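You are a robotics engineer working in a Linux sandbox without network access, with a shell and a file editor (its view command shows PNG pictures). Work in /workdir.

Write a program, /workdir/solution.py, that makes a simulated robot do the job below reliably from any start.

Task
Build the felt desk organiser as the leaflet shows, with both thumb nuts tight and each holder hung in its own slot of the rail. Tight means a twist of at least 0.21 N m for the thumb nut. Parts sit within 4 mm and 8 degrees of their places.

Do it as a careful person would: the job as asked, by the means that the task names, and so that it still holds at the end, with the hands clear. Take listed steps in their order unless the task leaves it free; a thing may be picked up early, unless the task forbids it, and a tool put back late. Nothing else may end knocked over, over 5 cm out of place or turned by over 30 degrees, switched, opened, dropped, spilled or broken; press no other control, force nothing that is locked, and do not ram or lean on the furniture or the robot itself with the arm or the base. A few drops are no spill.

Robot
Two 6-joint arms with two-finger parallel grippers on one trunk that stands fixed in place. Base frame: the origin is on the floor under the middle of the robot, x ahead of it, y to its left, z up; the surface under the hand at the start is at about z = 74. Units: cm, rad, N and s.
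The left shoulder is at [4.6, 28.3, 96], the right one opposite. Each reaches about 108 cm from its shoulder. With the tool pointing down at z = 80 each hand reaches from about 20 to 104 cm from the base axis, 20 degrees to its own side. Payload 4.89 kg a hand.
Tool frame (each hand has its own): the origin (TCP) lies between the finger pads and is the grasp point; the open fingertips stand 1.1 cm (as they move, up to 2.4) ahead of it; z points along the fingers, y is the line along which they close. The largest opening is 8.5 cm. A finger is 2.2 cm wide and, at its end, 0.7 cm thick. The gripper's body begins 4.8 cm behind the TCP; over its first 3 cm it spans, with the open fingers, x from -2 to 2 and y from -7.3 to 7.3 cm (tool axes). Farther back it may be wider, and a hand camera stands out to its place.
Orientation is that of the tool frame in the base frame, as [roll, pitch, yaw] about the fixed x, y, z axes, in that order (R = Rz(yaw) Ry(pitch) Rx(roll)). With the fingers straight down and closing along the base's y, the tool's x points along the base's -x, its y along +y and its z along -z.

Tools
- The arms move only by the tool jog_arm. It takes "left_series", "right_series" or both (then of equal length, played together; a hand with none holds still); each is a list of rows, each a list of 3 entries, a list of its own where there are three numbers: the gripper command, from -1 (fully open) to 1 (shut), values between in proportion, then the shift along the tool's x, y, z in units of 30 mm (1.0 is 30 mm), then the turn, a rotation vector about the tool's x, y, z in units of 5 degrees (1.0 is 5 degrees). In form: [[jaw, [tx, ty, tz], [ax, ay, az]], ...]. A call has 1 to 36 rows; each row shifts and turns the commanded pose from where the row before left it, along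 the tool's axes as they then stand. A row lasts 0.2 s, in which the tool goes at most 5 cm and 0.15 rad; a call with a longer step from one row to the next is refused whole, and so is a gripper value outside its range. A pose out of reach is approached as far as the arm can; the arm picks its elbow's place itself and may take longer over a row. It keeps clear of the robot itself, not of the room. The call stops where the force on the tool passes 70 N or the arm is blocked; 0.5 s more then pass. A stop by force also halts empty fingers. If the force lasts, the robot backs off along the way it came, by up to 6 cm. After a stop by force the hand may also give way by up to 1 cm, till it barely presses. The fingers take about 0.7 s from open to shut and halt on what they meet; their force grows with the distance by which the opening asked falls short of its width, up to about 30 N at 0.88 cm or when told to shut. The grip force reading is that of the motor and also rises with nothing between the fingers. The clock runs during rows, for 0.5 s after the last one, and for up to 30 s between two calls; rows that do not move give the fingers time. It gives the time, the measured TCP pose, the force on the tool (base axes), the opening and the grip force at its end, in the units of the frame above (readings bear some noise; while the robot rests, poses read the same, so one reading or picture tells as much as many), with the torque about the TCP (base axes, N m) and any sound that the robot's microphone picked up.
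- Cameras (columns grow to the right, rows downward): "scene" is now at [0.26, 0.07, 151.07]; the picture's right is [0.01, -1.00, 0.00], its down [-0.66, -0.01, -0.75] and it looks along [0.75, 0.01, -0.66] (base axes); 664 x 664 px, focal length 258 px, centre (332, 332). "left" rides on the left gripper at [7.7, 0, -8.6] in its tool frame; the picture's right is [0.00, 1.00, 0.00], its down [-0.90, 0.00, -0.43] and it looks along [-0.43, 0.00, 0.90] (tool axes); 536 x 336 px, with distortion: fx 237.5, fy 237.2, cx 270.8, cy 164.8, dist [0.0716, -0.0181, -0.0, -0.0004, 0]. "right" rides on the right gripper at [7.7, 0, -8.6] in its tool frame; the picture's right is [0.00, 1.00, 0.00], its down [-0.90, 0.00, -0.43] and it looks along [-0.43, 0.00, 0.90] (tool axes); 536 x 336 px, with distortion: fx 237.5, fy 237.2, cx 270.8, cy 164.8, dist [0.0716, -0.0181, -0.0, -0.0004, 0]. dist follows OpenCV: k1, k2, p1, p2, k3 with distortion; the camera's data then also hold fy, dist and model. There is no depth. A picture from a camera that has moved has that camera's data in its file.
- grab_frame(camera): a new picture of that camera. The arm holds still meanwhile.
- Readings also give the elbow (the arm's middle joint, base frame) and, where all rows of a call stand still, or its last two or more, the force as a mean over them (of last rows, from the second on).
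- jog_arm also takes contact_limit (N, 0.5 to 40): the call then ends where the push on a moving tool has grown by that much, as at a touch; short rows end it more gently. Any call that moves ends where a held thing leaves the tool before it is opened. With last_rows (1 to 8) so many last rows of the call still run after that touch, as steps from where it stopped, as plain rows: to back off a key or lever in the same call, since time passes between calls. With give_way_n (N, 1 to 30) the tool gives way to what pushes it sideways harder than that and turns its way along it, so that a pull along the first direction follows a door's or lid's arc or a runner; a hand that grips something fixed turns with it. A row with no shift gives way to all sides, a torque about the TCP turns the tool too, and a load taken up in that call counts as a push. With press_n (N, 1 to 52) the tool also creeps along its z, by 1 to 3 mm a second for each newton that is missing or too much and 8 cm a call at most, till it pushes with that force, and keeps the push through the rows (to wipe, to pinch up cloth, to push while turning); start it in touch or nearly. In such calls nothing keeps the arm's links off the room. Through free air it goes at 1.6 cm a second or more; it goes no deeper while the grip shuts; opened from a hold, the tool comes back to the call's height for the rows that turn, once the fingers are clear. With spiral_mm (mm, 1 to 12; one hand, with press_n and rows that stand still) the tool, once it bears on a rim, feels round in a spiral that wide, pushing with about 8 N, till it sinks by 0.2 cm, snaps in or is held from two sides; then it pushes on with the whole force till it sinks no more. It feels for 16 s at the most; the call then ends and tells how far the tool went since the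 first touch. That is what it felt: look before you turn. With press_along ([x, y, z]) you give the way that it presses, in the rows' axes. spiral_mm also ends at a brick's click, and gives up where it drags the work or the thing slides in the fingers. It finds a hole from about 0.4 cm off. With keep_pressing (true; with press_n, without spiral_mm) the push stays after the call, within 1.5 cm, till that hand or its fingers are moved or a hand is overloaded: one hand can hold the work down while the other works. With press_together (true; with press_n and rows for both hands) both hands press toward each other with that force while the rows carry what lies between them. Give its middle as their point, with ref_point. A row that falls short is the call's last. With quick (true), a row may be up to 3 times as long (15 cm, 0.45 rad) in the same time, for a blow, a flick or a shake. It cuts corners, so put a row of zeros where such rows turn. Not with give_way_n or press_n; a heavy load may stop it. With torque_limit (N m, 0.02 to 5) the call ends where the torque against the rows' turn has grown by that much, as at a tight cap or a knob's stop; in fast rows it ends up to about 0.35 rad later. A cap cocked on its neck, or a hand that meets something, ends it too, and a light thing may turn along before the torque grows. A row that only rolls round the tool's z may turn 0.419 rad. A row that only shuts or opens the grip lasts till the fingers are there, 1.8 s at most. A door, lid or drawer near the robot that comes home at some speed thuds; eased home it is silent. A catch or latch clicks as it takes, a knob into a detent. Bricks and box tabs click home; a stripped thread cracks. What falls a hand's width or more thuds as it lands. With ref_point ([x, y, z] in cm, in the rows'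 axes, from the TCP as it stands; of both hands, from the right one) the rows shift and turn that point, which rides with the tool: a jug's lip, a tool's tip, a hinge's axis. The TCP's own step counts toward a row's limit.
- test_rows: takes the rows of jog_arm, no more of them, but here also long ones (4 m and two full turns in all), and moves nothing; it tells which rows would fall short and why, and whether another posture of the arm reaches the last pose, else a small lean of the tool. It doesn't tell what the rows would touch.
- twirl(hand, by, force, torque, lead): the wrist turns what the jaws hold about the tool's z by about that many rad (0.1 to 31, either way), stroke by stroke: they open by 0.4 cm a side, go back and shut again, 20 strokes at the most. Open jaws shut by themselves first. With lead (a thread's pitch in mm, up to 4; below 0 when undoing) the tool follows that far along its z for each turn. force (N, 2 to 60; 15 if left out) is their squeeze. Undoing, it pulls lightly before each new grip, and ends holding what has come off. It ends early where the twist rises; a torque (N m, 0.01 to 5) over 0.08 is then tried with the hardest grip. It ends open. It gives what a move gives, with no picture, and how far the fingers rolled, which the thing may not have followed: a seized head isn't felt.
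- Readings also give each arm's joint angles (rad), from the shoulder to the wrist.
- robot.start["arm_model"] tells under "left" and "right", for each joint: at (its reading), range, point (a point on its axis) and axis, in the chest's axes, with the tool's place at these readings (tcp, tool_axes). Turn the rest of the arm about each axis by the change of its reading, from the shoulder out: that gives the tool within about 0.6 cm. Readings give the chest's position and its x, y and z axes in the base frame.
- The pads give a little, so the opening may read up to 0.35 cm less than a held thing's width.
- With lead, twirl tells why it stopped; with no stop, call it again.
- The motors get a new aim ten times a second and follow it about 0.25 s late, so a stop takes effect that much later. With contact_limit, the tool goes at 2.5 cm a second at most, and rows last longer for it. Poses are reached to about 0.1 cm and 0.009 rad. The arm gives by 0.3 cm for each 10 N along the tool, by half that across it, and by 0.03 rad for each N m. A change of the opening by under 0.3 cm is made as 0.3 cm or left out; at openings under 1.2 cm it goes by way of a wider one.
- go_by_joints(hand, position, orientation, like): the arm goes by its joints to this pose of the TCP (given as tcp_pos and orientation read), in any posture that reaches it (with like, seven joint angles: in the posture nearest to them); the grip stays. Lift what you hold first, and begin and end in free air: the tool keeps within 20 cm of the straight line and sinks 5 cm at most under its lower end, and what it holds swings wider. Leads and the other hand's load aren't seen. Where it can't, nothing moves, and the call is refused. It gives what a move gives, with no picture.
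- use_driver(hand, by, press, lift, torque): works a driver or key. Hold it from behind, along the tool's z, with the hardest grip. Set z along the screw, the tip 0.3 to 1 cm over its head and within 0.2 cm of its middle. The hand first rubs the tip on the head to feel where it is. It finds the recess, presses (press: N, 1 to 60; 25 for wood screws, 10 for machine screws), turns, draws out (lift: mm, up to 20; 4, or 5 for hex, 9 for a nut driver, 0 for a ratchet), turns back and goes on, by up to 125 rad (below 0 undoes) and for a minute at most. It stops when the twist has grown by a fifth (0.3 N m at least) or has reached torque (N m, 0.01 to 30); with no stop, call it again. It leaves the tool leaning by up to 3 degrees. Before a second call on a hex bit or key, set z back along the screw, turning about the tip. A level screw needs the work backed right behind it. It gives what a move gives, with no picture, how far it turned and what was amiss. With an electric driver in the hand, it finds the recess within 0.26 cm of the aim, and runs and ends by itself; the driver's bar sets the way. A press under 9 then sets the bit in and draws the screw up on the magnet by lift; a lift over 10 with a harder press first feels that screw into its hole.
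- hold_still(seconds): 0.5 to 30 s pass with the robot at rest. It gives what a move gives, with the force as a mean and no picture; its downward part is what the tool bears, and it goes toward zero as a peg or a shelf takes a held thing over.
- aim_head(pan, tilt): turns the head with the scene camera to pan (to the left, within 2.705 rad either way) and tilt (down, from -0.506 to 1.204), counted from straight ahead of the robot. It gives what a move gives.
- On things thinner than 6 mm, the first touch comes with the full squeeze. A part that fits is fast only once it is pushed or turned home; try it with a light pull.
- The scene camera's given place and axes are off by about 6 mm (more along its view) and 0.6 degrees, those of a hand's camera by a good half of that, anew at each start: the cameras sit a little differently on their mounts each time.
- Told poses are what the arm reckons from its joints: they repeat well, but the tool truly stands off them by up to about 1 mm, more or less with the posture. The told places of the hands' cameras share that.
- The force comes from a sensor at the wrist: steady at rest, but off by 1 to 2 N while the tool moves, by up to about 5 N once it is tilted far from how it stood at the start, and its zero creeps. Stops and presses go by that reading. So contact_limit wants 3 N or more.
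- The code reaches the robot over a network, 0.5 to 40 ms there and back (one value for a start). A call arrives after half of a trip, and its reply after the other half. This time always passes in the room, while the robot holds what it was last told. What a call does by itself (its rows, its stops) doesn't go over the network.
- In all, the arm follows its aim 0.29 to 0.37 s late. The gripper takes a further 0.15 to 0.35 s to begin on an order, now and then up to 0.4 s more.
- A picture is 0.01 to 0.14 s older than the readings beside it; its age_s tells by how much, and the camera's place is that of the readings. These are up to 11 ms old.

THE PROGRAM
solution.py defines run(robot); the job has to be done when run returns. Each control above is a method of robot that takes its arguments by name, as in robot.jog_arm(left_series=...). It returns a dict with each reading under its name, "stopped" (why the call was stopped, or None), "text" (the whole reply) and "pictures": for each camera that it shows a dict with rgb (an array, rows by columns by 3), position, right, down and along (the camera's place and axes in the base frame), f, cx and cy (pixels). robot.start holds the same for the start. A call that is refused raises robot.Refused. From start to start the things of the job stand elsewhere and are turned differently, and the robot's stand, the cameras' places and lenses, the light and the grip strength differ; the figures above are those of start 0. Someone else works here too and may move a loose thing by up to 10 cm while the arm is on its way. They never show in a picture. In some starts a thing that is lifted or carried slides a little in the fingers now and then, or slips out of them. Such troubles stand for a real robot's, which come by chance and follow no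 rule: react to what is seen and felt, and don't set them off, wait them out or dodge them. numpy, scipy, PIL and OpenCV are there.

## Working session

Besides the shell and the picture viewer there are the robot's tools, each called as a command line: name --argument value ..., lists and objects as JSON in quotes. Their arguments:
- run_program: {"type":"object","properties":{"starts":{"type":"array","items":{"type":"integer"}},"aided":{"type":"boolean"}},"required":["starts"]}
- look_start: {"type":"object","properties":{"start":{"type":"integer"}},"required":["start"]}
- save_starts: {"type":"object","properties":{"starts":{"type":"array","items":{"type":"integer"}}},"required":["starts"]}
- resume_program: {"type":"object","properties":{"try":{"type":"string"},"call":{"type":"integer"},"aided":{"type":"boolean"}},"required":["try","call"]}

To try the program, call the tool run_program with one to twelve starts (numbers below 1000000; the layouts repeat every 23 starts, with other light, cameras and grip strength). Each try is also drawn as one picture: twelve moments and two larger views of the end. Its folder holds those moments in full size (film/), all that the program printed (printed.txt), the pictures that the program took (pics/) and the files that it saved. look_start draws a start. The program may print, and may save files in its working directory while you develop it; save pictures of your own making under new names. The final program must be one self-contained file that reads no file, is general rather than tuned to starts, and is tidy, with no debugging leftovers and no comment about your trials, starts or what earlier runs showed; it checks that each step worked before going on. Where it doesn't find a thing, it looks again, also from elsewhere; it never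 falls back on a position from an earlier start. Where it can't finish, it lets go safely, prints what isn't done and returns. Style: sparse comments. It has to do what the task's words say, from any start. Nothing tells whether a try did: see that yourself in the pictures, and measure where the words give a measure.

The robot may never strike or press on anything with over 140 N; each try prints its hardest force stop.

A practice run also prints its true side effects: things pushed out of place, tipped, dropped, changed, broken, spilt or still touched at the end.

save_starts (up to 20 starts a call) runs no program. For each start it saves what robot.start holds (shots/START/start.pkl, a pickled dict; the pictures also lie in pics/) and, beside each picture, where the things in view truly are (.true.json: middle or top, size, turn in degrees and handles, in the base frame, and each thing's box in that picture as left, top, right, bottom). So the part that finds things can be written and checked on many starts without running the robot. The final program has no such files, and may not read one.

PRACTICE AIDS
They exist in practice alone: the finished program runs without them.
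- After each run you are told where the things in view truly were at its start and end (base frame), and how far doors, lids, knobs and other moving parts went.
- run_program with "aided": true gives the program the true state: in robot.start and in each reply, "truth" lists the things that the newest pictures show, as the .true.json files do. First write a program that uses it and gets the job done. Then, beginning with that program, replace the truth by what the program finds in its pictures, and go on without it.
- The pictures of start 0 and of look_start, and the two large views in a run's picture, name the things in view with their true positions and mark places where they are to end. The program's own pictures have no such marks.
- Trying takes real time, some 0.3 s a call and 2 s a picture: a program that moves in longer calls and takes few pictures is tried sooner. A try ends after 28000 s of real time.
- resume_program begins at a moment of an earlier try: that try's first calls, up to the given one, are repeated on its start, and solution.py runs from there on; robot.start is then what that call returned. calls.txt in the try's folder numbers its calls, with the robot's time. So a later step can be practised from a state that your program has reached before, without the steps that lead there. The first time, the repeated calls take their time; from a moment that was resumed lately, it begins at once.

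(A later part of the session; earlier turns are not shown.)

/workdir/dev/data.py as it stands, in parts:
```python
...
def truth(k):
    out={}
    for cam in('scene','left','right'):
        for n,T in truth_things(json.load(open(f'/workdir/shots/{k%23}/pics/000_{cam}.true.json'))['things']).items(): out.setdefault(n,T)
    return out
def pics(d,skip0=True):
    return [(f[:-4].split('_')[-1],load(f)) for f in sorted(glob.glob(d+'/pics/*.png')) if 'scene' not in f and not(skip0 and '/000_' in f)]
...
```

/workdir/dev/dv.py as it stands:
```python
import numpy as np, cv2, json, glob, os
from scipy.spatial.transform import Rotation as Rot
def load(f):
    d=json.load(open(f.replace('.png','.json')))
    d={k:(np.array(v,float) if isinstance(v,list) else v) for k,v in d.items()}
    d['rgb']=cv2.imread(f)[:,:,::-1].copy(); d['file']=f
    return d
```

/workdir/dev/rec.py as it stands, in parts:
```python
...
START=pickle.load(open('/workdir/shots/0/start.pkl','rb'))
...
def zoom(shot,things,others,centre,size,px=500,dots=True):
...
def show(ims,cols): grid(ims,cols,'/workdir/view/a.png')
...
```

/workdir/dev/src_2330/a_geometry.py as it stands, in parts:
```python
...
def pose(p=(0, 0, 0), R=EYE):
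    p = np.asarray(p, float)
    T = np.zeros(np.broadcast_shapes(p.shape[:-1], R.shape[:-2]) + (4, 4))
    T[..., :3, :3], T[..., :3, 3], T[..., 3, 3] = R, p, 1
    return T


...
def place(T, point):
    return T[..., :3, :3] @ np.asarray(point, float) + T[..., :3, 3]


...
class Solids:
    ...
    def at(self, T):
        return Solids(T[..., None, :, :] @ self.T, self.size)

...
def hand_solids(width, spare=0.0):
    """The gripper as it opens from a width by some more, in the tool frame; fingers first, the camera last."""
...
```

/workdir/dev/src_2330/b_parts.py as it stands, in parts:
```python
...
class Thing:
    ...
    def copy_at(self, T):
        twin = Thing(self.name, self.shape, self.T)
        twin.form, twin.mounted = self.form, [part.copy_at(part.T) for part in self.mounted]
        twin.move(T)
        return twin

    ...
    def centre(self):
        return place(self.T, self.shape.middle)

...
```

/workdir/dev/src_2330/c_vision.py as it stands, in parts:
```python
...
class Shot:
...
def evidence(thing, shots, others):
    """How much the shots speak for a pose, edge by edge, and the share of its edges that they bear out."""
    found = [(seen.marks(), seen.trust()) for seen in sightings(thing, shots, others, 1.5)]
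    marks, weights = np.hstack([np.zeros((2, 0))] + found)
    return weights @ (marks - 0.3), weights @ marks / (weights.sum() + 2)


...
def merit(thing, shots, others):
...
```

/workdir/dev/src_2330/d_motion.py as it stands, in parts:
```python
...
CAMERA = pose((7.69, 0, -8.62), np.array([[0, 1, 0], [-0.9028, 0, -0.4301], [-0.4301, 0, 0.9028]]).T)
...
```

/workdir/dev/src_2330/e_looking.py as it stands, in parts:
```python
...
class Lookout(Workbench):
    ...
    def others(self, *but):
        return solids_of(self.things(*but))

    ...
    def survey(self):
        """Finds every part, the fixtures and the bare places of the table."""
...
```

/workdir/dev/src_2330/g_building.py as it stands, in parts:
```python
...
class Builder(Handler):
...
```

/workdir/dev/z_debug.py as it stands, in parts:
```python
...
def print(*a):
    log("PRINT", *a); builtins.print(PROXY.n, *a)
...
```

```bash
cd /workdir; ls runs/041_start156/pics | grep png | tr '\n' ' '; awk '{printf "%s:%s:%s ", $1,$2,$4}' runs/041_start156/calls.txt | cut -d' ' -f270-420; cat dev/z_debug.py | head -80; cat dev/data.py | head -60
```

```text
000_left.png 000_right.png 000_scene.png 005_left.png 009_left.png 012_left.png 016_left.png 019_left.png 023_left.png 029_right.png 032_right.png 035_right.png 039_right.png 042_right.png 046_right.png 055_left.png 056_right.png 070_left.png 071_right.png 078_right.png 082_right.png 092_left.png 095_left.png 096_right.png 110_left.png 111_right.png 115_left.png 116_right.png 123_right.png 126_right.png 134_right.png 139_right.png 144_right.png 147_right.png 155_left.png 158_left.png 159_right.png 173_left.png 174_right.png 177_left.png 178_right.png 185_left.png 188_left.png 197_right.png 201_right.png 202_left.png 218_right.png 219_left.png 223_left.png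 224_right.png 230_left.png 233_left.png 241_right.png 244_right.png 245_left.png 261_right.png 262_left.png 265_left.png 266_right.png 272_left.png 275_left.png 283_right.png 286_right.png 287_left.png 300_right.png 301_left.png 304_left.png 305_right.png 311_left.png 315_left.png 323_right.png 326_right.png 327_left.png 345_right.png 348_right.png 349_left.png 373_right.png 377_right.png 378_left.png 383_right.png 386_right.png 387_left.png 405_right.png 408_right.png 409_left.png 414_right.png 417_right.png 418_left.png 423_right.png 426_right.png 427_left.png 443_right.png 446_right.png 447_left.png 468_right.png 471_right.png 472_left.png 477_right.png 480_right.png 481_left.png 499_right.png 502_right.png 503_left.png 521_right.png 524_right.png 525_left.png 530_right.png 533_right.png 534_left.png 550_right.png 553_right.png 554_left.png 559_right.png 562_right.png 563_left.png 581_right.png 584_right.png 585_left.png 591_right.png 594_right.png 595_left.png 620_right.png 621_left.png 624_right.png 627_right.png 628_left.png 270:453.4:test_rows 271:456.6:jog_arm 272:456.7:test_rows 273:461.1:jog_arm 274:462.6:jog_arm 275:462.6:grab_frame 276:464.7:jog_arm 277:467.8:jog_arm 278:467.8:grab_frame 279:468.7:jog_arm 280:471.2:jog_arm 281:472.8:jog_arm 282:473.3:test_rows 283:478.6:jog_arm 284:478.6:test_rows 285:482.2:jog_arm 286:482.2:grab_frame 287:482.2:test_rows 288:486.5:jog_arm 289:486.5:grab_frame 290:486.5:grab_frame 291:487.7:jog_arm 292:489.2:hold_still 293:490.3:jog_arm 294:491.1:jog_arm 295:492.0:jog_arm 296:494.4:jog_arm 297:495.9:hold_still 298:496.7:jog_arm 299:498.5:jog_arm 300:500.0:hold_still 301:500.9:jog_arm 302:502.5:jog_arm 303:504.0:hold_still 304:505.5:jog_arm 305:506.0:test_rows 306:508.9:jog_arm 307:508.9:grab_frame 308:508.9:test_rows 309:511.5:jog_arm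 310:511.5:grab_frame 311:511.6:grab_frame 312:512.9:jog_arm 313:514.4:hold_still 314:515.7:jog_arm 315:516.5:jog_arm 316:517.4:jog_arm 317:519.8:jog_arm 318:521.3:hold_still 319:522.2:jog_arm 320:523.8:jog_arm 321:525.3:hold_still 322:526.1:jog_arm 323:528.0:jog_arm 324:529.5:hold_still 325:530.4:jog_arm 326:532.2:jog_arm 327:533.7:hold_still 328:534.6:jog_arm 329:536.4:jog_arm 330:537.9:hold_still 331:539.6:jog_arm 332:540.1:test_rows 333:541.5:jog_arm 334:541.6:grab_frame 335:541.6:test_rows 336:547.7:jog_arm 337:547.7:grab_frame 338:547.8:grab_frame 339:548.1:test_rows 340:549.0:jog_arm 341:549.1:test_rows 342:554.5:jog_arm 343:554.5:grab_frame 344:554.6:test_rows 345:557.4:jog_arm 346:557.4:grab_frame 347:557.4:grab_frame 348:558.6:jog_arm 349:560.1:hold_still 350:561.3:jog_arm 351:562.2:jog_arm 352:563.0:jog_arm 353:565.6:jog_arm 354:567.1:hold_still 355:568.0:jog_arm 356:569.5:jog_arm 357:571.0:hold_still 358:571.9:jog_arm 359:574.1:jog_arm 360:575.6:hold_still 361:577.3:jog_arm 362:577.8:test_rows 363:580.9:jog_arm 364:580.9:grab_frame 365:580.9:test_rows 366:583.5:jog_arm 367:583.5:grab_frame 368:583.6:grab_frame 369:583.9:test_rows 370:584.8:jog_arm 371:584.8:test_rows 372:586.7:jog_arm 373:586.7:grab_frame 374:586.7:test_rows 375:592.4:jog_arm 376:592.4:grab_frame 377:592.4:grab_frame 378:592.8:test_rows 379:594.2:jog_arm 380:594.3:test_rows 381:599.2:jog_arm 382:599.2:grab_frame 383:599.2:test_rows 384:602.2:jog_arm 385:602.3:grab_frame 386:602.3:grab_frame 387:603.5:jog_arm 388:605.0:hold_still 389:606.3:jog_arm 390:608.5:jog_arm 391:610.1:hold_still 392:610.9:jog_arm 393:612.6:jog_arm 394:614.1:hold_still 395:615.0:jog_arm 396:616.8:jog_arm 397:618.3:hold_still 398:619.8:jog_arm 399:620.2:test_rows 400:621.7:jog_arm 401:621.7:grab_frame 402:621.7:test_rows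 403:625.4:jog_arm 404:625.4:grab_frame 405:625.4:grab_frame 406:626.5:jog_arm 407:628.0:hold_still 408:629.3:jog_arm 409:630.2:jog_arm 410:631.0:jog_arm 411:633.7:jog_arm 412:635.2:hold_still 413:636.0:jog_arm 414:637.9:jog_arm 415:639.4:hold_still 416:640.3:jog_arm 417:642.5:jog_arm 418:644.0:hold_still 419:644.8:jog_arm 420:646.3:jog_arm


# ---- development only ----
import re, pickle, traceback, time, builtins
RESUME = None
LIMIT = 1500
FORCE_PULL = False
BIAS = 0.0
BIASES = {}
LOG = open("log.txt", "w") if __name__ != "sol" else None
TN={'organiser base':('base',(0,-1.85,9.05)),'wide felt panel':('wide panel',(0,0,3.6)),'narrow felt panel':('narrow panel',(0,0,2.5)),'slotted rail':('rail',(0,-.38,1.2)),'top bar':('top bar',(0,0,.5)),
 'pen cup':('pen cup',(0,-1.7,3.75)),'clip dish':('clip dish',(0,-1.6,1.6)),'marker pocket':('marker pocket',(0,-1.02,2.75)),'cable hook':('cable hook',(0,-1.3,2.5)),'grooved post':('post',(.4,0,7.65)),'thumb nut':('nut',(0,0,.8))}
def r_(v, n=2): return np.round(np.asarray(v, float), n).tolist()
class Proxy:
    def __init__(s, robot): s.r, s.n, s.start, s.Refused, s.truth, s.clock = robot, 0, robot.start, robot.Refused, None, 0
    def __getattr__(s, name):
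        def call(**k):
            if s.n > LIMIT: raise RuntimeError("call limit")
            o = getattr(s.r, name)(**k)
            if name == "test_rows":
                s.n += 1
                if "fall short" in o["text"]: LOG.write(f"  {s.n} TEST " + re.sub(r"(\d+, )+", "..", o["text"])[:200] + "\n")
                return o
            s.text = o["text"]; s.n += 1; s.clock = o.get("clock", s.clock)
            if name == "grab_frame": s.truth = o.get("truth"); return o
            who = [f.name for f in traceback.extract_stack()[:-1] if f.name not in ("jog", "call", "persist", "build", "run", "w", "advance", "mount", "<module>", "glide", "_run_code")][-2:]
            hs = [h for h in ("left", "right") if h + "_series" in k or k.get("hand") == h or name == "hold_still" and o[h + "_opening"] < 8]
            LOG.write(f"  {s.n} t{s.clock:.0f} {'/'.join(who)} " + " ".join(f"{h[0]} p{r_(o[h+'_tcp_pos'])} F{r_(o[h+'_ft_force'],1)} M{r_(o[h+'_moment'])} w{o[h+'_opening']}" for h in hs)
                      + (f" STOP {o['stopped']}" if o["stopped"] else "") + (f" HEARD {o['heard']}" if o.get("heard") else "") + "\n"); LOG.flush()
            if name == "twirl": LOG.write("TWIRL " + " | ".join(l for l in o["text"].split("\n") if not l.startswith(("left_", "right_", "chest", "head"))) + "\n")
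            return o
        return call
def log(*a):
    LOG.write(f"# {PROXY.n} " + " ".join(map(str, a)) + "\n"); LOG.flush()
def print(*a):
    log("PRINT", *a); builtins.print(PROXY.n, *a)
def vs_truth(part):
    out = ""
    key = part.name.split()[-1] if part.shape in (POST, NUT) else part.name
    c = [(t, place(part.T, TN[t["name"]][1]) - t["centre"]) for t in PROXY.truth or [] if TN.get(t["name"], [0])[0] == key]
    if c:
        t, e = min(c, key=lambda x: norm(x[1]))
        out = f" err{r_(e)} yaw{np.degrees(np.arctan2(part.T[1,0],part.T[0,0])):.1f}/{t['yaw']} tilt{np.degrees(np.arccos(min(1,part.T[2,2]))):.1f}/{t['tilt']}"
    return out
def overlay(shots, things, others, centre, name, size):
    ims = []
    for shot in shots[-6:]:
        half = int(np.clip(size * 237 / norm(shot.eye - centre), 40, 170)); sc = 200 / half
        o = shot.project(np.array([centre], float))[0][0].round() - half
        im = cv2.warpAffine((255 * (shot.image / 255) ** .7).astype("uint8"), np.array([[sc, 0, -o[0] * sc], [0, sc, -o[1] * sc]], float), (400, 400), flags=cv2.INTER_CUBIC)
        for t in things:
            for f in sightings(t, [shot], others + solids_of([x for x in things if x is not t]), 1.5):
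                for q, off, g in zip((f.uv - o) * sc, f.offset, f.strength):
                    cv2.circle(im, (int(q[0] * 16), int(q[1] * 16)), 16, (0, 255, 0) if g > 6 and abs(off) < .8 else (255, 0, 255), -1, cv2.LINE_AA, 4)
        ims.append(im[::-1, ::-1] if shot.R[2, 1] > 0 else im)
    if ims: cv2.imwrite(f"ov_{PROXY.n:04d}_{name.replace(' ', '_')}.jpg", np.hstack(ims)[:, :, ::-1])
def state(s):
    return dict(n=PROXY.n, parts={n: (p.T, p.lost) for n, p in s.parts.items()}, mounted=[p.name for p in s.base.mounted], table=s.table, bare=None if s.bare is None else s.bare.astype("f2"), site=s.site, tight=[p.name for p in s.tight],
                fixtures=[(t.name, t.T, [tuple(np.c_[t.shape.corners.min(0), t.shape.corners.max(0)].ravel())]) for t in s.fixtures],
                arms=[(a.camera.error, a.camera.wood, a.asked, a.part and a.part.name, a.hold, a.span, a.T, a.width) for a in s.arms])
def record(s, kind, part, shots, **more):
    for h in shots:
        if not hasattr(h, "png"): h.png = cv2.imencode(".png", h.image.astype("uint8"))[1]
    pickle.dump(dict(state(s), part=part.name, truth=PROXY.truth, shots=[(h.told, h.png, h.focal, h.centre, h.lens, h.camera is s.right.camera, h.wood, h.arms.T, h.arms.size) for h in shots], **more), open(f"{kind}_{PROXY.n:04d}.pkl", "wb"))
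SEEN, _track = [], track
def track(*a):
    r = _track(*a); SEEN.append(r[1]); return r
class Debug(Builder):
    def is_caught(s, arm, way=Z):
        r = super().is_caught(arm, way); log("caught", r, r_(s.offset(arm.part)[0])); return r
    def enter(s, arm, part, tool):
        if BIAS and part.shape.radius < 12:
            b = BIASES.setdefault(part.name, BIAS * about(Z, np.random.uniform(0, 360)) @ X)
            arm.hold = inv(arm.T) @ pose(b) @ part.T; part.T = arm.T @ arm.hold
            log("BIAS", part.name, r_(b @ s.base.T[:3, :3]))
        return super().enter(arm, part, tool)
    def start_in(s, arm, part, tool, start):
        r = super().start_in(arm, part, tool, start); log("start_in", part.name, r_(start[:2, 3]), r, r_(s.offset(part)[0])); return r
    def is_in(s, arm, part):
        r = super().is_in(arm, part)
import json,glob,sys,os,pickle,time
sys.path.insert(0,'/workdir/dev')
from dv import load
import sol
from sol import *
TN={'organiser base':('base',(0,-1.85,9.05)),'wide felt panel':('wide panel',(0,0,3.6)),'narrow felt panel':('narrow panel',(0,0,2.5)),'slotted rail':('rail',(0,-.38,1.2)),'top bar':('top bar',(0,0,.5)),
 'pen cup':('pen cup',(0,-1.7,3.75)),'clip dish':('clip dish',(0,-1.6,1.6)),'marker pocket':('marker pocket',(0,-1.02,2.75)),'cable hook':('cable hook',(0,-1.3,2.5)),'grooved post':('post',(.4,0,7.65)),'thumb nut':('nut',(0,0,.8)),
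 'peg holder':('peg holder',(0,0,2.05)),'slotted holder':('slotted holder',(0,0,1.1))}
def truth_things(things):
    out={}
    for t in things:
        if t['name'] not in TN: continue
        n,c=TN[t['name']]
        if n in('post','nut'): n=('second ' if 'first '+n in out else 'first ')+n
        R=about(Z,t['yaw']+(90 if n=='slotted holder' else 0)); T=pose(np.array(t['centre'])-R@c,R); T[2,3]=t['foot_top_z'][0]; out[n]=T
    return out
def truth(k):
    out={}
    for cam in('scene','left','right'):
        for n,T in truth_things(json.load(open(f'/workdir/shots/{k%23}/pics/000_{cam}.true.json'))['things']).items(): out.setdefault(n,T)
    return out
def pics(d,skip0=True):
    return [(f[:-4].split('_')[-1],load(f)) for f in sorted(glob.glob(d+'/pics/*.png')) if 'scene' not in f and not(skip0 and '/000_' in f)]
def grid(ims,cols,out):
    ims=list(ims)
    while len(ims)%cols: ims.append(ims[0]*0)
    cv2.imwrite(out,np.vstack([np.hstack(ims[i:i+cols]) for i in range(0,len(ims),cols)])[:,:,::-1])
```

```bash
cd /workdir; cat dev/src/f_handling.py
```

```text
# Handling

NEVER, BACK, SPARE = np.inf, 5.0, 0.8
MEETING = np.array([66.0, 0.0, 100.0])
LEANS = pose(R=about(X, np.array([0, -9, 9])))


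def strain(arm, tools):
    stretch, roll, ok = arm.posture(tools)
    cost = 2.5 * (1 + tools[..., 2, 2]) + 1.5 * ramp(stretch, REACH - 3, REACH) + ramp(abs(roll), 2.5, 2.97)
    for T in arm.shunned:
        alike = ramp(dot(tools[..., :3, :3], T[:3, :3]).sum(-1), 2.6, 3)
        cost += 4 * alike * (norm(tools[..., :3, 3] - T[:3, 3], axis=-1) < 11)
    return np.where(ok & (tools[..., 2, 2] < 0.3), cost, NEVER)


def effort(arm, grasps, way, obstacles, cost=0.0, lean=LEANS[0]):
    """For each grasp, how awkward it is to take the part along a way and to reach or leave it at the way's end."""
    tools = way[:, None] @ grasps.T @ lean
    tools = np.concatenate([tools, tools[-1:] @ pose(-BACK * Z)])
    cost = cost + strain(arm, tools).max(0)
    which = np.flatnonzero(cost < NEVER)
    if len(which):
        low = grasps.hands(which, SPARE).at(tools[-2, which]).lowest() < TABLE + 0.1
        cost[which[low]], which = NEVER, which[~low]
    if len(which):
        hands = grasps.hands(which, SPARE).at(tools[:, which])
        gap = np.minimum(hands.gap(obstacles, 1.0), arm.links(tools[:, which]).gap(obstacles + TOP, 2.0) - 1).min(0)
        cost[which] += np.where(gap > -0.3, 2.5 * ramp(gap, 1.0, 0.1) ** 2 + 24 * ramp(gap, 0.15, -0.3), NEVER)
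    return cost


def lowered(T, height=3.0):
    return pose(np.outer((height, 0), Z)) @ T


def fetching(arms, part, obstacles):
    """The effort to pick a part up, by lean, arm and grasp. A small part lines itself up with a leaning hand."""
    leans = zip((0, 8, 8), LEANS[:3 if part.shape.radius < 7 else 1])
    return np.array([[effort(arm, part.shape.grasps, lowered(part.T), obstacles, fee, lean) for arm in arms]
                     for fee, lean in leans])


class Plan:
    """Finds how to get a part to one of some goals: at once, by setting it down, or from hand to hand."""

    def __init__(self, bench, part, ways, allowed=None, keep_out=None, at_once=False):
        self.bench, self.part, self.arms, self.ways = bench, part, bench.arms, ways
        self.obstacles, grasps, holder = bench.others(part), part.shape.grasps, bench.holder(part)
        if holder:
            grasps = Grasps([(grasps.T, grasps.width, grasps.poor), (inv(holder.hold)[None], [holder.span], [0.0])])
            self.start = np.full((2, len(grasps.T)), NEVER)
            self.start[self.arms.index(holder), -1] = 0
        else:
            efforts = fetching(self.arms, part, self.obstacles)
            self.start, self.leans = efforts.min(0), dict(zip(self.arms, efforts.argmin(0)))
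        self.grasps, self.keep_out = grasps, keep_out
        barred = np.where(allowed(grasps.T), 0, NEVER) if allowed else 0
        self.ends = np.array([[effort(arm, grasps, way, keep_out or self.obstacles, barred) for way in ways]
                              or [np.zeros(len(grasps.T))] for arm in self.arms])
        self.holding = np.tile(grasps.poor, (2, 1))
        if holder:
            self.holding[self.arms.index(bench.other(holder)), -1] = NEVER
        self.cost, self.step = self.best_step(keep_out is not None, at_once)

    def best_step(self, must_rest, at_once):
        """The cost of the best plan and its first step: arm, grasp, what to do, and where."""
        finish = self.ends.min(1) + self.holding
        total = self.start + finish
        a, g = np.unravel_index(total.argmin(), total.shape)
        best = NEVER if must_rest else total[a, g], (self.arms[a], g, "mount", self.ends[a, :, g].argmin())
        if at_once or best[0] < 8.5 or self.start.min() == NEVER:
            return best
        best = min(best, self.by_table(finish, must_rest), key=lambda option: option[0])
        if best[0] > 14 and not must_rest:
            best = min(best, self.by_hand(finish), key=lambda option: option[0])
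        return best

    def detour(self, spots):
        """The hazard of carrying the part to each spot and from there to its goal."""
        stops = [self.part.centre(), spots + 3 * Z] + [place(way[0], self.part.shape.middle) for way in self.ways[:1]]
        paths = [np.linspace(a, b, 9, axis=1) for a, b in zip(stops, stops[1:])]
        return sum(self.bench.hazard(self.part, path) for path in paths)

    def resting_places(self):
        shape, bench = self.part.shape, self.bench
        spots = np.c_[np.mgrid[63:92:1.5, -50:46:1.5].reshape(2, -1).T, np.full(20 * 64, TABLE)]
        crowd = self.obstacles + self.keep_out if self.keep_out else self.obstacles
        space = Solids.boxes([(0, 0, 0, 0, 0, 12)]).at(pose(spots)).gap(crowd, 9.0)
        space = np.minimum(space, bench.room(spots))
        worth = space - 0.4 * self.detour(spots) - 30 * ramp(space, min(shape.radius, 3) + 1.5, 2)
        left, right = (arm.posture(pose(spots + 5 * Z, DOWN))[0] < REACH - 3 for arm in self.arms)
        places, turns = [], about(Z, np.arange(0, 360, 30 if shape.radius < 10 else 15))
        for zone in (left & right, left, right) * 2 + (left & right,):
            spot = spots[np.where(zone, worth, -NEVER).argmax()]
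            worth[norm(spots - spot, axis=1) < 8] = -NEVER
            places.append(pose(spot, turns)[:, None] @ shape.stands)
        kinds = np.tile(np.arange(len(shape.stands)), sum(map(len, places)))
        places = np.concatenate(places).reshape(-1, 4, 4)
        ok = (shape.solids.at(places).gap(crowd) > 1.5) & (bench.room(carry(places, shape.corners)).min(1) > 1.5)
        return places[ok], kinds[ok]

    def by_table(self, finish, must_rest):
        places, kinds = self.resting_places()
        if not len(places):
            return NEVER, None
        grasps, shape = self.grasps, self.part.shape
        above = grasps.hands(slice(None), SPARE).at(shape.stands[:, None] @ grasps.T).lowest() > 0.1
        j, g = np.nonzero(above[kinds])
        at = np.full((2, len(places), len(grasps.T)), NEVER, np.float32)
        at[:, j, g] = [strain(arm, places[j] @ grasps.T[g]) for arm in self.arms]
        fee = 3 + 0.3 * (place(places, shape.weight_at)[:, 2] - TABLE) + 0.1 * self.detour(places[:, :3, 3])
        crowd = self.obstacles + self.keep_out if must_rest else self.obstacles
        checked = set()
        while len(checked) < 500:
            stages, onward = [], finish
            for _ in range(3):
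                later = fee + (at + onward[:, None]).min((0, 2))
                stages.append((onward, later))
                onward = np.minimum(finish, self.holding + (at + later[:, None]).min(1))
            via = at + later[:, None]
            total = self.start + self.holding + via.min(1)
            a, g = np.unravel_index(total.argmin(), total.shape)
            if total[a, g] == NEVER:
                break
            chain = [via[a, :, g].argmin()]
            for (onward, _), (_, later) in zip(stages[::-1], stages[-2::-1]):
                b, h = np.unravel_index((at[:, chain[-1]] + onward).argmin(), onward.shape)
                if onward[b, h] < finish[b, h]:
                    chain.append((at[b, :, h] + later).argmin())
            if checked.issuperset(chain):
                return total[a, g], (self.arms[a], g, "set down", places[chain[0]])
            for j in set(chain) - checked:
                at[:, j] = [effort(arm, grasps, lowered(places[j]), crowd) for arm in self.arms]
                checked.add(j)
        return NEVER, None

    def by_hand(self, finish):
        grasps, shape, best = self.grasps, self.part.shape, (NEVER, None)
        R = Rotation.random(500, random_state=RNG).as_matrix()
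        meetings = pose(MEETING - R @ shape.middle, R)
        for a, (giver, taker) in enumerate((self.arms, self.arms[::-1])):
            before, after = self.start[a] + self.holding[a], finish[1 - a]
            gs, hs = (i[cost[i] < NEVER] for cost in (before, after)
                      for i in [np.argsort(cost + RNG.uniform(0, 1.5, len(cost)))[:70]])
            if not len(gs) or not len(hs):
                continue
            hands = grasps.hands(hs, SPARE).at(grasps.T[hs] @ pose(np.outer((0, -2.5, -BACK), Z))[:, None])
            gaps = np.array([hands.gap(hand_solids(grasps.width[g], SPARE).at(grasps.T[g]), 1.0).min(0) for g in gs])
            pairs = before[gs, None] + after[hs] + np.where(gaps > 0.2, 2.5 * ramp(gaps, 1.0, 0.2), NEVER)
            give, take = meetings[:, None] @ grasps.T[gs], meetings[:, None] @ grasps.T[hs]
            total = 4 + pairs + 0.5 * (strain(giver, give)[:, :, None] + strain(taker, take)[:, None])
            for index in np.argsort(total, axis=None)[:3000:6]:
                m, g, h = np.unravel_index(index, total.shape)
                if total[m, g, h] >= best[0]:
                    break
                busy = giver.links(give[m, g]) + hand_solids(grasps.width[gs[g]]).at(give[m, g])
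                tools = take[m, h] @ pose(np.outer((0, -10), Z))
                reaching = taker.links(tools) + hand_solids(8.5)[-3:].at(tools)
                room = self.obstacles + TOP
                if strain(taker, tools).max() < NEVER and min(reaching.gap(busy + room).min(), busy.gap(room)) > 2:
                    best = total[m, g, h], (giver, gs[g], "hand over", (meetings[m], hs[h]))
        return best


class Handler(Lookout):
    """Takes, sets down and hands over parts."""

    def settle(self, arm, goal, within, point=(0, 0, 0)):
        """Creeps on till a point in the tool's frame is where the goal has it."""
        for _ in range(3):
            distance, angle = apart(arm.T, goal, point)
            if distance < within and angle < 6 * within:
                return
            stopped = self.glide(arm, goal, 0.6, contact_limit=8)
            if stopped:
                raise Trouble(f"the {arm.name} hand met something: {stopped}")

    def take(self, arm, part, grasp, width):
        giver = self.holder(part)
        self.make_room(arm)
        obstacles, around = self.obstacles(arm), self.others(part) + self.other(arm).solids(loaded=False)
        tools = part.T @ grasp @ pose(np.outer((10, 8, 6.5, BACK), -Z))
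        gaps = (arm.links(tools) + hand_solids(width, SPARE).at(tools)).gap(obstacles)
        self.travel(arm, tools[np.argmax(arm.posture(tools)[2] * np.minimum(gaps, 1.0))])
        way = straight(arm.T, part.T @ grasp)
        hands = {spare: hand_solids(width + spare).at(way) for spare in (3, 2, 1.4, SPARE)}
        gaps = {spare: min(h.gap(around).min(), h.lowest().min() - TABLE + 0.45, 0.5) for spare, h in hands.items()}
        self.jaws(arm, width + max(gaps, key=gaps.get))
        self.inspect(arm, part)
        self.glide(arm, part.T @ grasp @ pose(-min(BACK, apart(arm.T, part.T @ grasp)[0]) * Z))
        stopped = self.glide(arm, part.T @ grasp, 0.6, contact_limit=6)
        before = part.T
        if stopped or self.is_missing(part, self.shoot(arm)) or apart(before, part.T, part.shape.middle)[0] > 0.7:
            self.miss(arm, part, "was not where the fingers came down")
        self.settle(arm, part.T @ grasp, 0.12)
        arm.free_load = arm.load
        self.jaws(arm, width - 0.85)
        if arm.width > width + 0.25:
            self.feel(arm)
        if not width - 0.45 < arm.width <= width + 0.25:
            self.jaws(arm, width + SPARE)
            self.miss(arm, part, "was not gripped as planned")
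        if giver:
            self.let_go(giver)
        arm.grip(part, grasp, width)

    def miss(self, arm, part, how):
        arm.shunned.append(arm.T)
        self.back_off(arm)
        raise Trouble(f"the {part.name} {how}") if self.holder(part) else Lost(part, how)

    def is_hidden(self, part, shots):
        return support(part, shots, self.others(part))[1] <= 12

    def is_missing(self, part, shot):
        """Whether a shot fails to show the part, though nothing should hide it."""
        return not self.refit(part, [shot]) and not self.is_hidden(part, [shot])

    def inspect(self, arm, part):
        """Checks from just above the part that it and its neighbours are there, and lie as believed."""
        shot = self.shoot(arm)
        if self.is_missing(part, shot) and not self.holder(part):
            raise Lost(part, "is not where it was")
        for stray in self.strays(part, [shot]):
            raise Lost(stray, "is not where it was")
        if part.shots:
            shots, others = best_shots(part, part.shots, 4) + [shot, shot], self.others(part)
            doubt = doubt_of(part)
            value, T = polish(part.shape, [part.T], shots, others, doubt is FREE)
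            believed = best_fit(part.shape, [part.T], shots, others)[0][0]
            if is_new(part.shape, T, [part.T], 1.5, 20) and value > believed + 0.01:
                part.T, part.shots = T, part.shots + [shot]
                raise Trouble(f"the {part.name} lies another way round")

    def back_off(self, arm):
        goal = arm.T @ pose(-BACK * Z)
        self.glide(arm, goal if arm.posture(goal)[2] else arm.pulled_in(goal), 1.0)

    def let_go(self, arm):
        arm.release()
        self.jaws(arm, arm.span + SPARE)
        self.back_off(arm)

    def lift(self, arm):
        """Draws the held part clear of its surroundings, straight up if that is free."""
        obstacles, heights = self.obstacles(arm), np.arange(0, 24, 0.5)
        aside = about(Z, np.arange(0, 360, 30)) @ X
        best = None
        for way in [Z, -arm.T[:3, 2], *unit(aside + Z), *unit(aside + 0.2 * Z)]:
            path = pose(np.outer(heights, way)) @ arm.T
            gaps = np.where(arm.posture(path)[2], arm.solids(path).gap(obstacles), -NEVER)
            end = np.argmax((gaps > 1.2) | (np.roll(gaps, -1) == -NEVER))
            if end == 0 and gaps[0] > 1.2:
                return
            worth = min(gaps[:end + 1].min() - min(gaps[0], 0) + 0.3, 0) + min(gaps[end] - 0.3, 0)
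            if best is None or worth > best[0]:
                best = worth, path[end]
        self.draw_out(arm, best[1])

    def draw_out(self, arm, goal):
        """Pulls gently at the held part; one that sticks is put back and let go, lest it take something along."""
        start, part = arm.T, arm.part
        if self.glide(arm, goal, 0.6, contact_limit=9):
            self.glide(arm, start, 0.6, contact_limit=12)
            self.let_go(arm)
            arm.shunned.append(start)
            raise Lost(part, "did not come free")

    def set_down(self, arm, T):
        part = arm.part
        self.travel(arm, pose(2 * Z) @ T @ inv(arm.hold))
        self.refit(part, [self.shoot(arm)])
        self.glide(arm, pose(0.6 * Z) @ T @ inv(arm.hold), 0.6, contact_limit=4)
        self.glide(arm, pose(-0.3 * Z) @ T @ inv(arm.hold), 0.12, contact_limit=4)
        part.T = at_height(part.shape, levelled(part.shape, part.T)[0], 0)
        self.let_go(arm)
        if self.is_missing(part, self.shoot(arm)):
            raise Lost(part, "did not stay as it was set down")

    def put_aside(self, arm):
        """Sets the held part down anywhere, to be looked for afresh."""
        part = arm.part
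        self.advance(Plan(self, part, [], keep_out=NOTHING))
        part.lost = True

    def advance(self, plan):
        """Does the plan's first step, short of mounting; returns the arm if the part is now ready for that."""
        if plan.cost == NEVER:
            raise NoWay(f"no way to handle the {plan.part.name}")
        (arm, g, action, where), part, grasps = plan.step, plan.part, plan.grasps
        if not arm.part:
            self.take(arm, part, grasps.T[g] @ LEANS[plan.leans[arm][g]], grasps.width[g])
            arm.hold = inv(grasps.T[g])
        if action == "mount":
            return arm
        self.lift(arm)
        if action == "set down":
            self.set_down(arm, where)
        else:
            self.withdraw(self.other(arm))
            self.travel(arm, where[0] @ inv(arm.hold))
            self.take(self.other(arm), part, grasps.T[where[1]], grasps.width[where[1]])
        return None
```

```bash
cd /workdir/dev; export OMP_NUM_THREADS=1 OPENBLAS_NUM_THREADS=1; python - <<'E'
from rec import *
d='../runs/041_start156/pics/'
names=['311_left','315_left','323_right','326_right','327_left','345_right','348_right','349_left','373_right','377_right','378_left','591_right']
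ims=[]
for n in names:
    im=cv2.imread(d+n+'.png')[:,:,::-1].copy()
    im=(255*(im/255)**.75).astype('uint8')
    cv2.putText(im,n,(5,20),0,.6,(255,255,0),2); ims.append(im)
show(ims,3)
E
```

```text
(no output)
```

View /workdir/view/a.png

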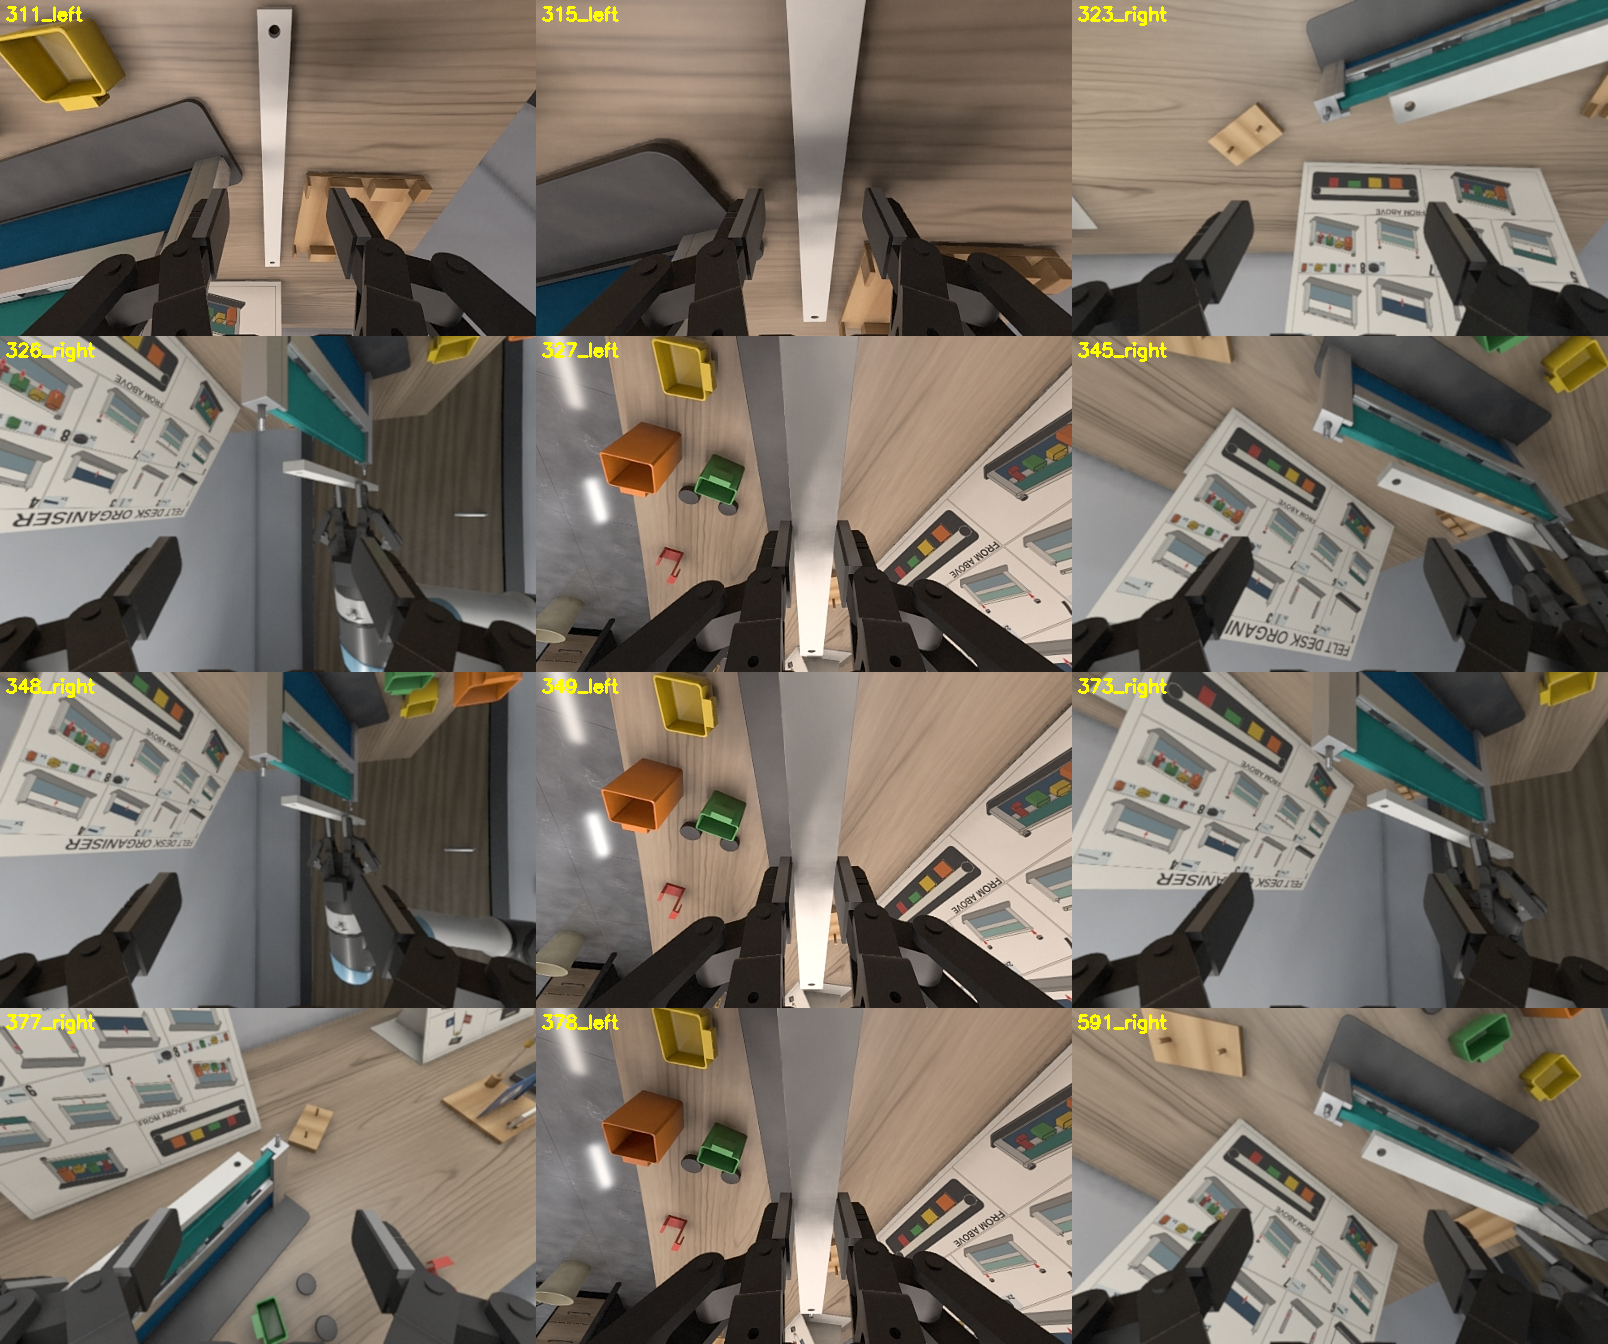

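```bash
cd /workdir/dev; export OMP_NUM_THREADS=1 OPENBLAS_NUM_THREADS=1; cat > bar156.py <<'E'
import sys,glob,time
from rec import *
d='../runs/041_start156'
class R: start=START
b=Builder(R); cams={'left':b.left.camera,'right':b.right.camera}
shots=[]
for name,p in pics(d)[:95]:
    u,_,vt=np.linalg.svd(np.array([p[k] for k in('right','down','along')]).T); T=pose(p['position'],u@vt)@inv(CAMERA)
    s=Shot(p,cams[name],hand_solids(8.5)[:-1].at(T)); s.file=p['file'][-13:-4]; shots.append(s)
b.overview=lambda: shots[:12]
asked=[]
b.confirm=lambda p,*a:(asked.append(p.name),1)[1]; b.locate=lambda *a:None
b.survey()
bar=b.parts['top bar']; tr=truth(156)
print(asked,[(n,round(merit(p,p.shots,b.others(p)),2)) for n,p in b.parts.items()])
print('bar',bar.centre(),place(tr['top bar'],bar.shape.middle))
for dx in np.arange(-7,7.1,.5):
    t=bar.copy_at(pose(dx*X)@bar.T)
    print(dx,round(merit(t,bar.shots,b.others(bar)),3),np.round(evidence(t,bar.shots,b.others(bar)),2))
ims=[zoom(s,[bar],b.others(bar),bar.centre(),20,520) for s in bar.shots]
show(ims,3)
E
time python bar156.py; sed -n 100,225p src/c_vision.py; grep -n "top bar" -A6 src/b_parts.py | head -40
```

```text
[] [('base', np.float64(0.73)), ('wide panel', np.float64(0.78)), ('narrow panel', np.float64(0.83)), ('top bar', np.float64(0.85)), ('rail', np.float64(0.82)), ('first post', np.float64(0.66)), ('second post', np.float64(0.6)), ('pen cup', np.float64(0.71)), ('clip dish', np.float64(0.69)), ('marker pocket', np.float64(0.68)), ('cable hook', np.float64(0.8)), ('first nut', np.float64(0.8)), ('second nut', np.float64(0.78))]
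bar [82.07249263 10.33462364 74.49997838] [82.  10.3 74.5]
-7.0 0.658 [36.82  0.47]
-6.5 0.672 [40.09  0.49]
-6.0 0.671 [39.8   0.49]
-5.5 0.679 [40.15  0.49]
-5.0 0.684 [41.82  0.49]
-4.5 0.688 [43.63  0.5 ]
-4.0 0.688 [39.19  0.48]
-3.5 0.677 [36.32  0.46]
-3.0 0.674 [33.7   0.45]
-2.5 0.675 [31.87  0.44]
-2.0 0.684 [33.92  0.45]
-1.5 0.726 [57.04  0.54]
-1.0 0.742 [63.77  0.58]
-0.5 0.744 [64.77  0.59]
0.0 0.854 [121.97   0.84]
0.5 0.748 [63.8   0.58]
1.0 0.758 [62.58  0.58]
1.5 0.743 [58.94  0.56]
2.0 0.684 [34.82  0.45]
2.5 0.67 [31.03  0.43]
3.0 0.67 [35.54  0.45]
3.5 0.645 [29.96  0.42]
4.0 0.637 [30.45  0.42]
4.5 0.622 [24.06  0.4 ]
5.0 0.618 [27.48  0.41]
5.5 0.618 [30.13  0.42]
6.0 0.624 [33.53  0.45]
6.5 0.636 [40.07  0.48]
7.0 0.641 [40.33  0.49]

    def unexplained(self, table, known):
        """For each pixel, whether it looks at the table's top rather than past it or at a known solid."""
        rays = self.rays()
        cell = (self.eye + rays * (TABLE - self.eye[2]) / np.minimum(rays[..., 2:], -0.01) - CORNER) / CELL
        mask = cv2.resize(sample(np.float32(table), cell[..., 1], cell[..., 0]), tuple(self.size))
        for uv in self.project(known.corners())[0]:
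            cv2.fillConvexPoly(mask, cv2.convexHull(np.int32(uv.round().clip(-9999, 9999))), 0.0)
        return mask


class Sighting:
    """A thing's edge samples that a shot can see, and the picture's edges within a span of pixels across each."""

    def __init__(self, shot, edges, colour, own, others, span):
        tangent = edges[:, 3:6]
        across = np.cross(tangent, unit(edges[:, :3] - shot.eye))
        points = edges[:, :3] + edges[:, 6:] * unit(across)
        uv, ok = shot.project(points, 6)
        ok &= dot(across, across) > 0.08
        for solids, grow in ((own, -0.04), (others, 0.08), (shot.arms, 0.08)):
            if ok.any():
                ok[ok] = ~solids.hide(points[ok], shot.eye, grow)
        self.shot, self.points, self.uv = shot, points[ok], uv[ok]
        if len(self.points) >= 4:
            slope = (shot.project(self.points[:, None] + 0.01 * EYE)[0] - self.uv[:, None]) / 0.01
            self.along = unit((tangent[ok][:, None] @ slope)[:, 0])
            self.normal = self.along[:, ::-1] * (-1, 1)
            self.slope = (slope @ self.normal[..., None])[..., 0]
            self.scan(colour, span)

    def scan(self, colour, span):
        steps = np.arange(-span - 1, span + 1.01, 0.5)
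        at = self.uv[:, None] + steps[:, None] * self.normal[:, None]
        profile = sum(sample(self.shot.image, *(at + k * self.along[:, None]).transpose(2, 0, 1), cv2.INTER_CUBIC)
                      for k in (-1.4, 0, 1.4)) / 3
        change = profile[:, 2:] - profile[:, :-2]
        change = np.sqrt(dot(change, change) * 100 / (profile[:, 1:-1].mean(2).clip(0) + 15))
        a, b, c, steps = change[:, :-2], change[:, 1:-1], change[:, 2:], steps[2:-2]
        power = b
        if colour in HUES:
            sides = (at[:, 2:-2] + k * self.normal[:, None] for k in (-2, 2))
            tint = self.shot.tint(colour)
            near, far = (sample(tint, *side.transpose(2, 0, 1)) for side in sides)
            power = b * (0.2 + 0.6 * np.maximum(near, far) + 1.2 * abs(near - far))
        self.peaks = np.where((b >= a) & (b > c) & (power > 4), power, 0)
        best = np.arange(len(b)), (np.sqrt(self.peaks) * np.exp(-0.5 * (steps / (0.6 * span)) ** 2)).argmax(1)
        self.strength = self.peaks[best]
        shift = 0.25 * (a - c)[best] / np.minimum((a - 2 * b + c)[best], -1e-6)
        self.offset = np.where(self.strength > 0, steps[best[1]] + shift, 0)

    def marks(self):
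        return np.exp(-(self.offset / 0.9) ** 2) * ramp(self.strength, 3, 11)

    def trust(self):
        """Weights for the samples: errors along one edge go together, and edges side by side get mixed up."""
        across, along = (abs(self.uv @ way.T - dot(self.uv, way)).T for way in (self.normal, self.along))
        parallel = abs(self.normal @ self.normal.T) > 0.98
        mixed = parallel & (along < 6) & (across > 0.35) & (across < 2.6)
        fellows = (parallel & (across < 0.35 + 0.01 * along)).sum(1)
        return np.where(mixed.any(1), 0.5, 1.0) * 8 / (fellows + 9)

    def motion(self, pivot):
        """How many pixels each sample goes across its edge for a shift, and for a turn about a pivot."""
        return np.c_[self.slope, np.cross(self.points - pivot, self.slope)]


def sightings(thing, shots, others, span):
    edges, own = thing.edges(), thing.solids()
    found = (Sighting(shot, edges, thing.shape.colour, own, others, span) for shot in shots)
    return [sighting for sighting in found if len(sighting.points) >= 4]


def adjust(things, doubts, shots, others, spans, shake=(), calibrate=False, careful=False):
    """Fits the poses of things to the edges in the shots; if asked, also each shot's pose and the cameras' mounts."""
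    cameras = list({id(s.camera): s.camera for s in shots}.values()) if calibrate else []
    shaken = shots if shake else []
    doubts = list(doubts) + [np.array(shake)] * len(shaken) + [MOUNT] * len(cameras)
    stiff = block_diag(*(np.diag(d ** -2.0) if d.ndim == 1 else inv(d) for d in doubts))
    moved = np.zeros((len(things), 6))
    for span in spans:
        rows, offsets, weights = [np.zeros((0, len(stiff)))], [[]], [[]]
        for i, thing in enumerate(things):
            for seen in sightings(thing, shots, others + solids_of(things[:i] + things[i + 1:]), span):
                row = np.zeros((len(seen.points), len(stiff) // 6, 6))
                row[:, i] = seen.motion(thing.centre())
                view = -seen.motion(seen.shot.eye) @ block_diag(seen.shot.R, seen.shot.R)
                if shake:
                    row[:, len(things) + shots.index(seen.shot)] = view
                if calibrate:
                    row[:, len(things) + len(shaken) + cameras.index(seen.shot.camera)] = view
                rows.append(row.reshape(len(row), -1))
                offsets.append(seen.offset)
                weights.append(np.minimum(seen.strength / 25, 1) * (0.25 * seen.trust() if careful else 1))
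        J, offset, weight = np.vstack(rows), np.concatenate(offsets), np.concatenate(weights)
        so_far = np.concatenate([moved.ravel()] + [s.shake for s in shaken] + [c.error for c in cameras])
        step = np.zeros(len(stiff))
        for loose in (0.6, 0.3, 0.25, 0.25):
            w = weight / (1 + ((offset - J @ step) / (loose * span)) ** 2)
            step = np.linalg.solve(J.T @ (J * w[:, None]) + stiff, J.T @ (w * offset) - stiff @ so_far)
        steps = iter(step.reshape(-1, 6))
        moved += step[:moved.size].reshape(-1, 6)
        for thing in things:
            thing.move(nudged(thing.T, next(steps), thing.centre()))
        for shot in shaken:
            shot.shake = shot.shake + next(steps)
        for camera in cameras:
            camera.error = camera.error + next(steps)
        for shot in shaken or shots * calibrate:
            shot.settle()


def support(thing, shots, others):
    """The share of the visible edge samples that the shots bear out, and how many are visible."""
    marks = np.concatenate([[]] + [seen.marks() for seen in sightings(thing, shots, others, 1.5)])
    return marks.sum() / (len(marks) + 5), len(marks)


def evidence(thing, shots, others):
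    """How much the shots speak for a pose, edge by edge, and the share of its edges that they bear out."""
    found = [(seen.marks(), seen.trust()) for seen in sightings(thing, shots, others, 1.5)]
    marks, weights = np.hstack([np.zeros((2, 0))] + found)
    return weights @ (marks - 0.3), weights @ marks / (weights.sum() + 2)


def surprise(steps):
235:          "top bar": bar_shape(), "rail": rail_shape(), "first post": POST, "second post": POST,
236-          "pen cup": holder_shape("orange", 4.15, 7.5), "clip dish": holder_shape("yellow", 3.95, 3.2),
237-          "marker pocket": holder_shape("green", 2.78, 5.5), "cable hook": hook_shape(),
238-          "first nut": NUT, "second nut": NUT}
239-SQUEEZED = {"wide panel": panel_shape("blue", 7.2, 0.64), "narrow panel": panel_shape("teal", 5.0, 0.64)}
240-LEAFLET = fixture_shape([(-21.5, 21.5, -0.3, 9, 0, 30)], "white")
241-PEG_HOLDER = fixture_shape([(-5.5, 5.5, -3, 3, 0, 1.8)] + [(x - .3, x + .3, -.3, .3, 1.8, 4.1) for x in (-3.25, 3.25)])
real	0m49.729s
user	0m48.826s
sys	0m0.654s
```

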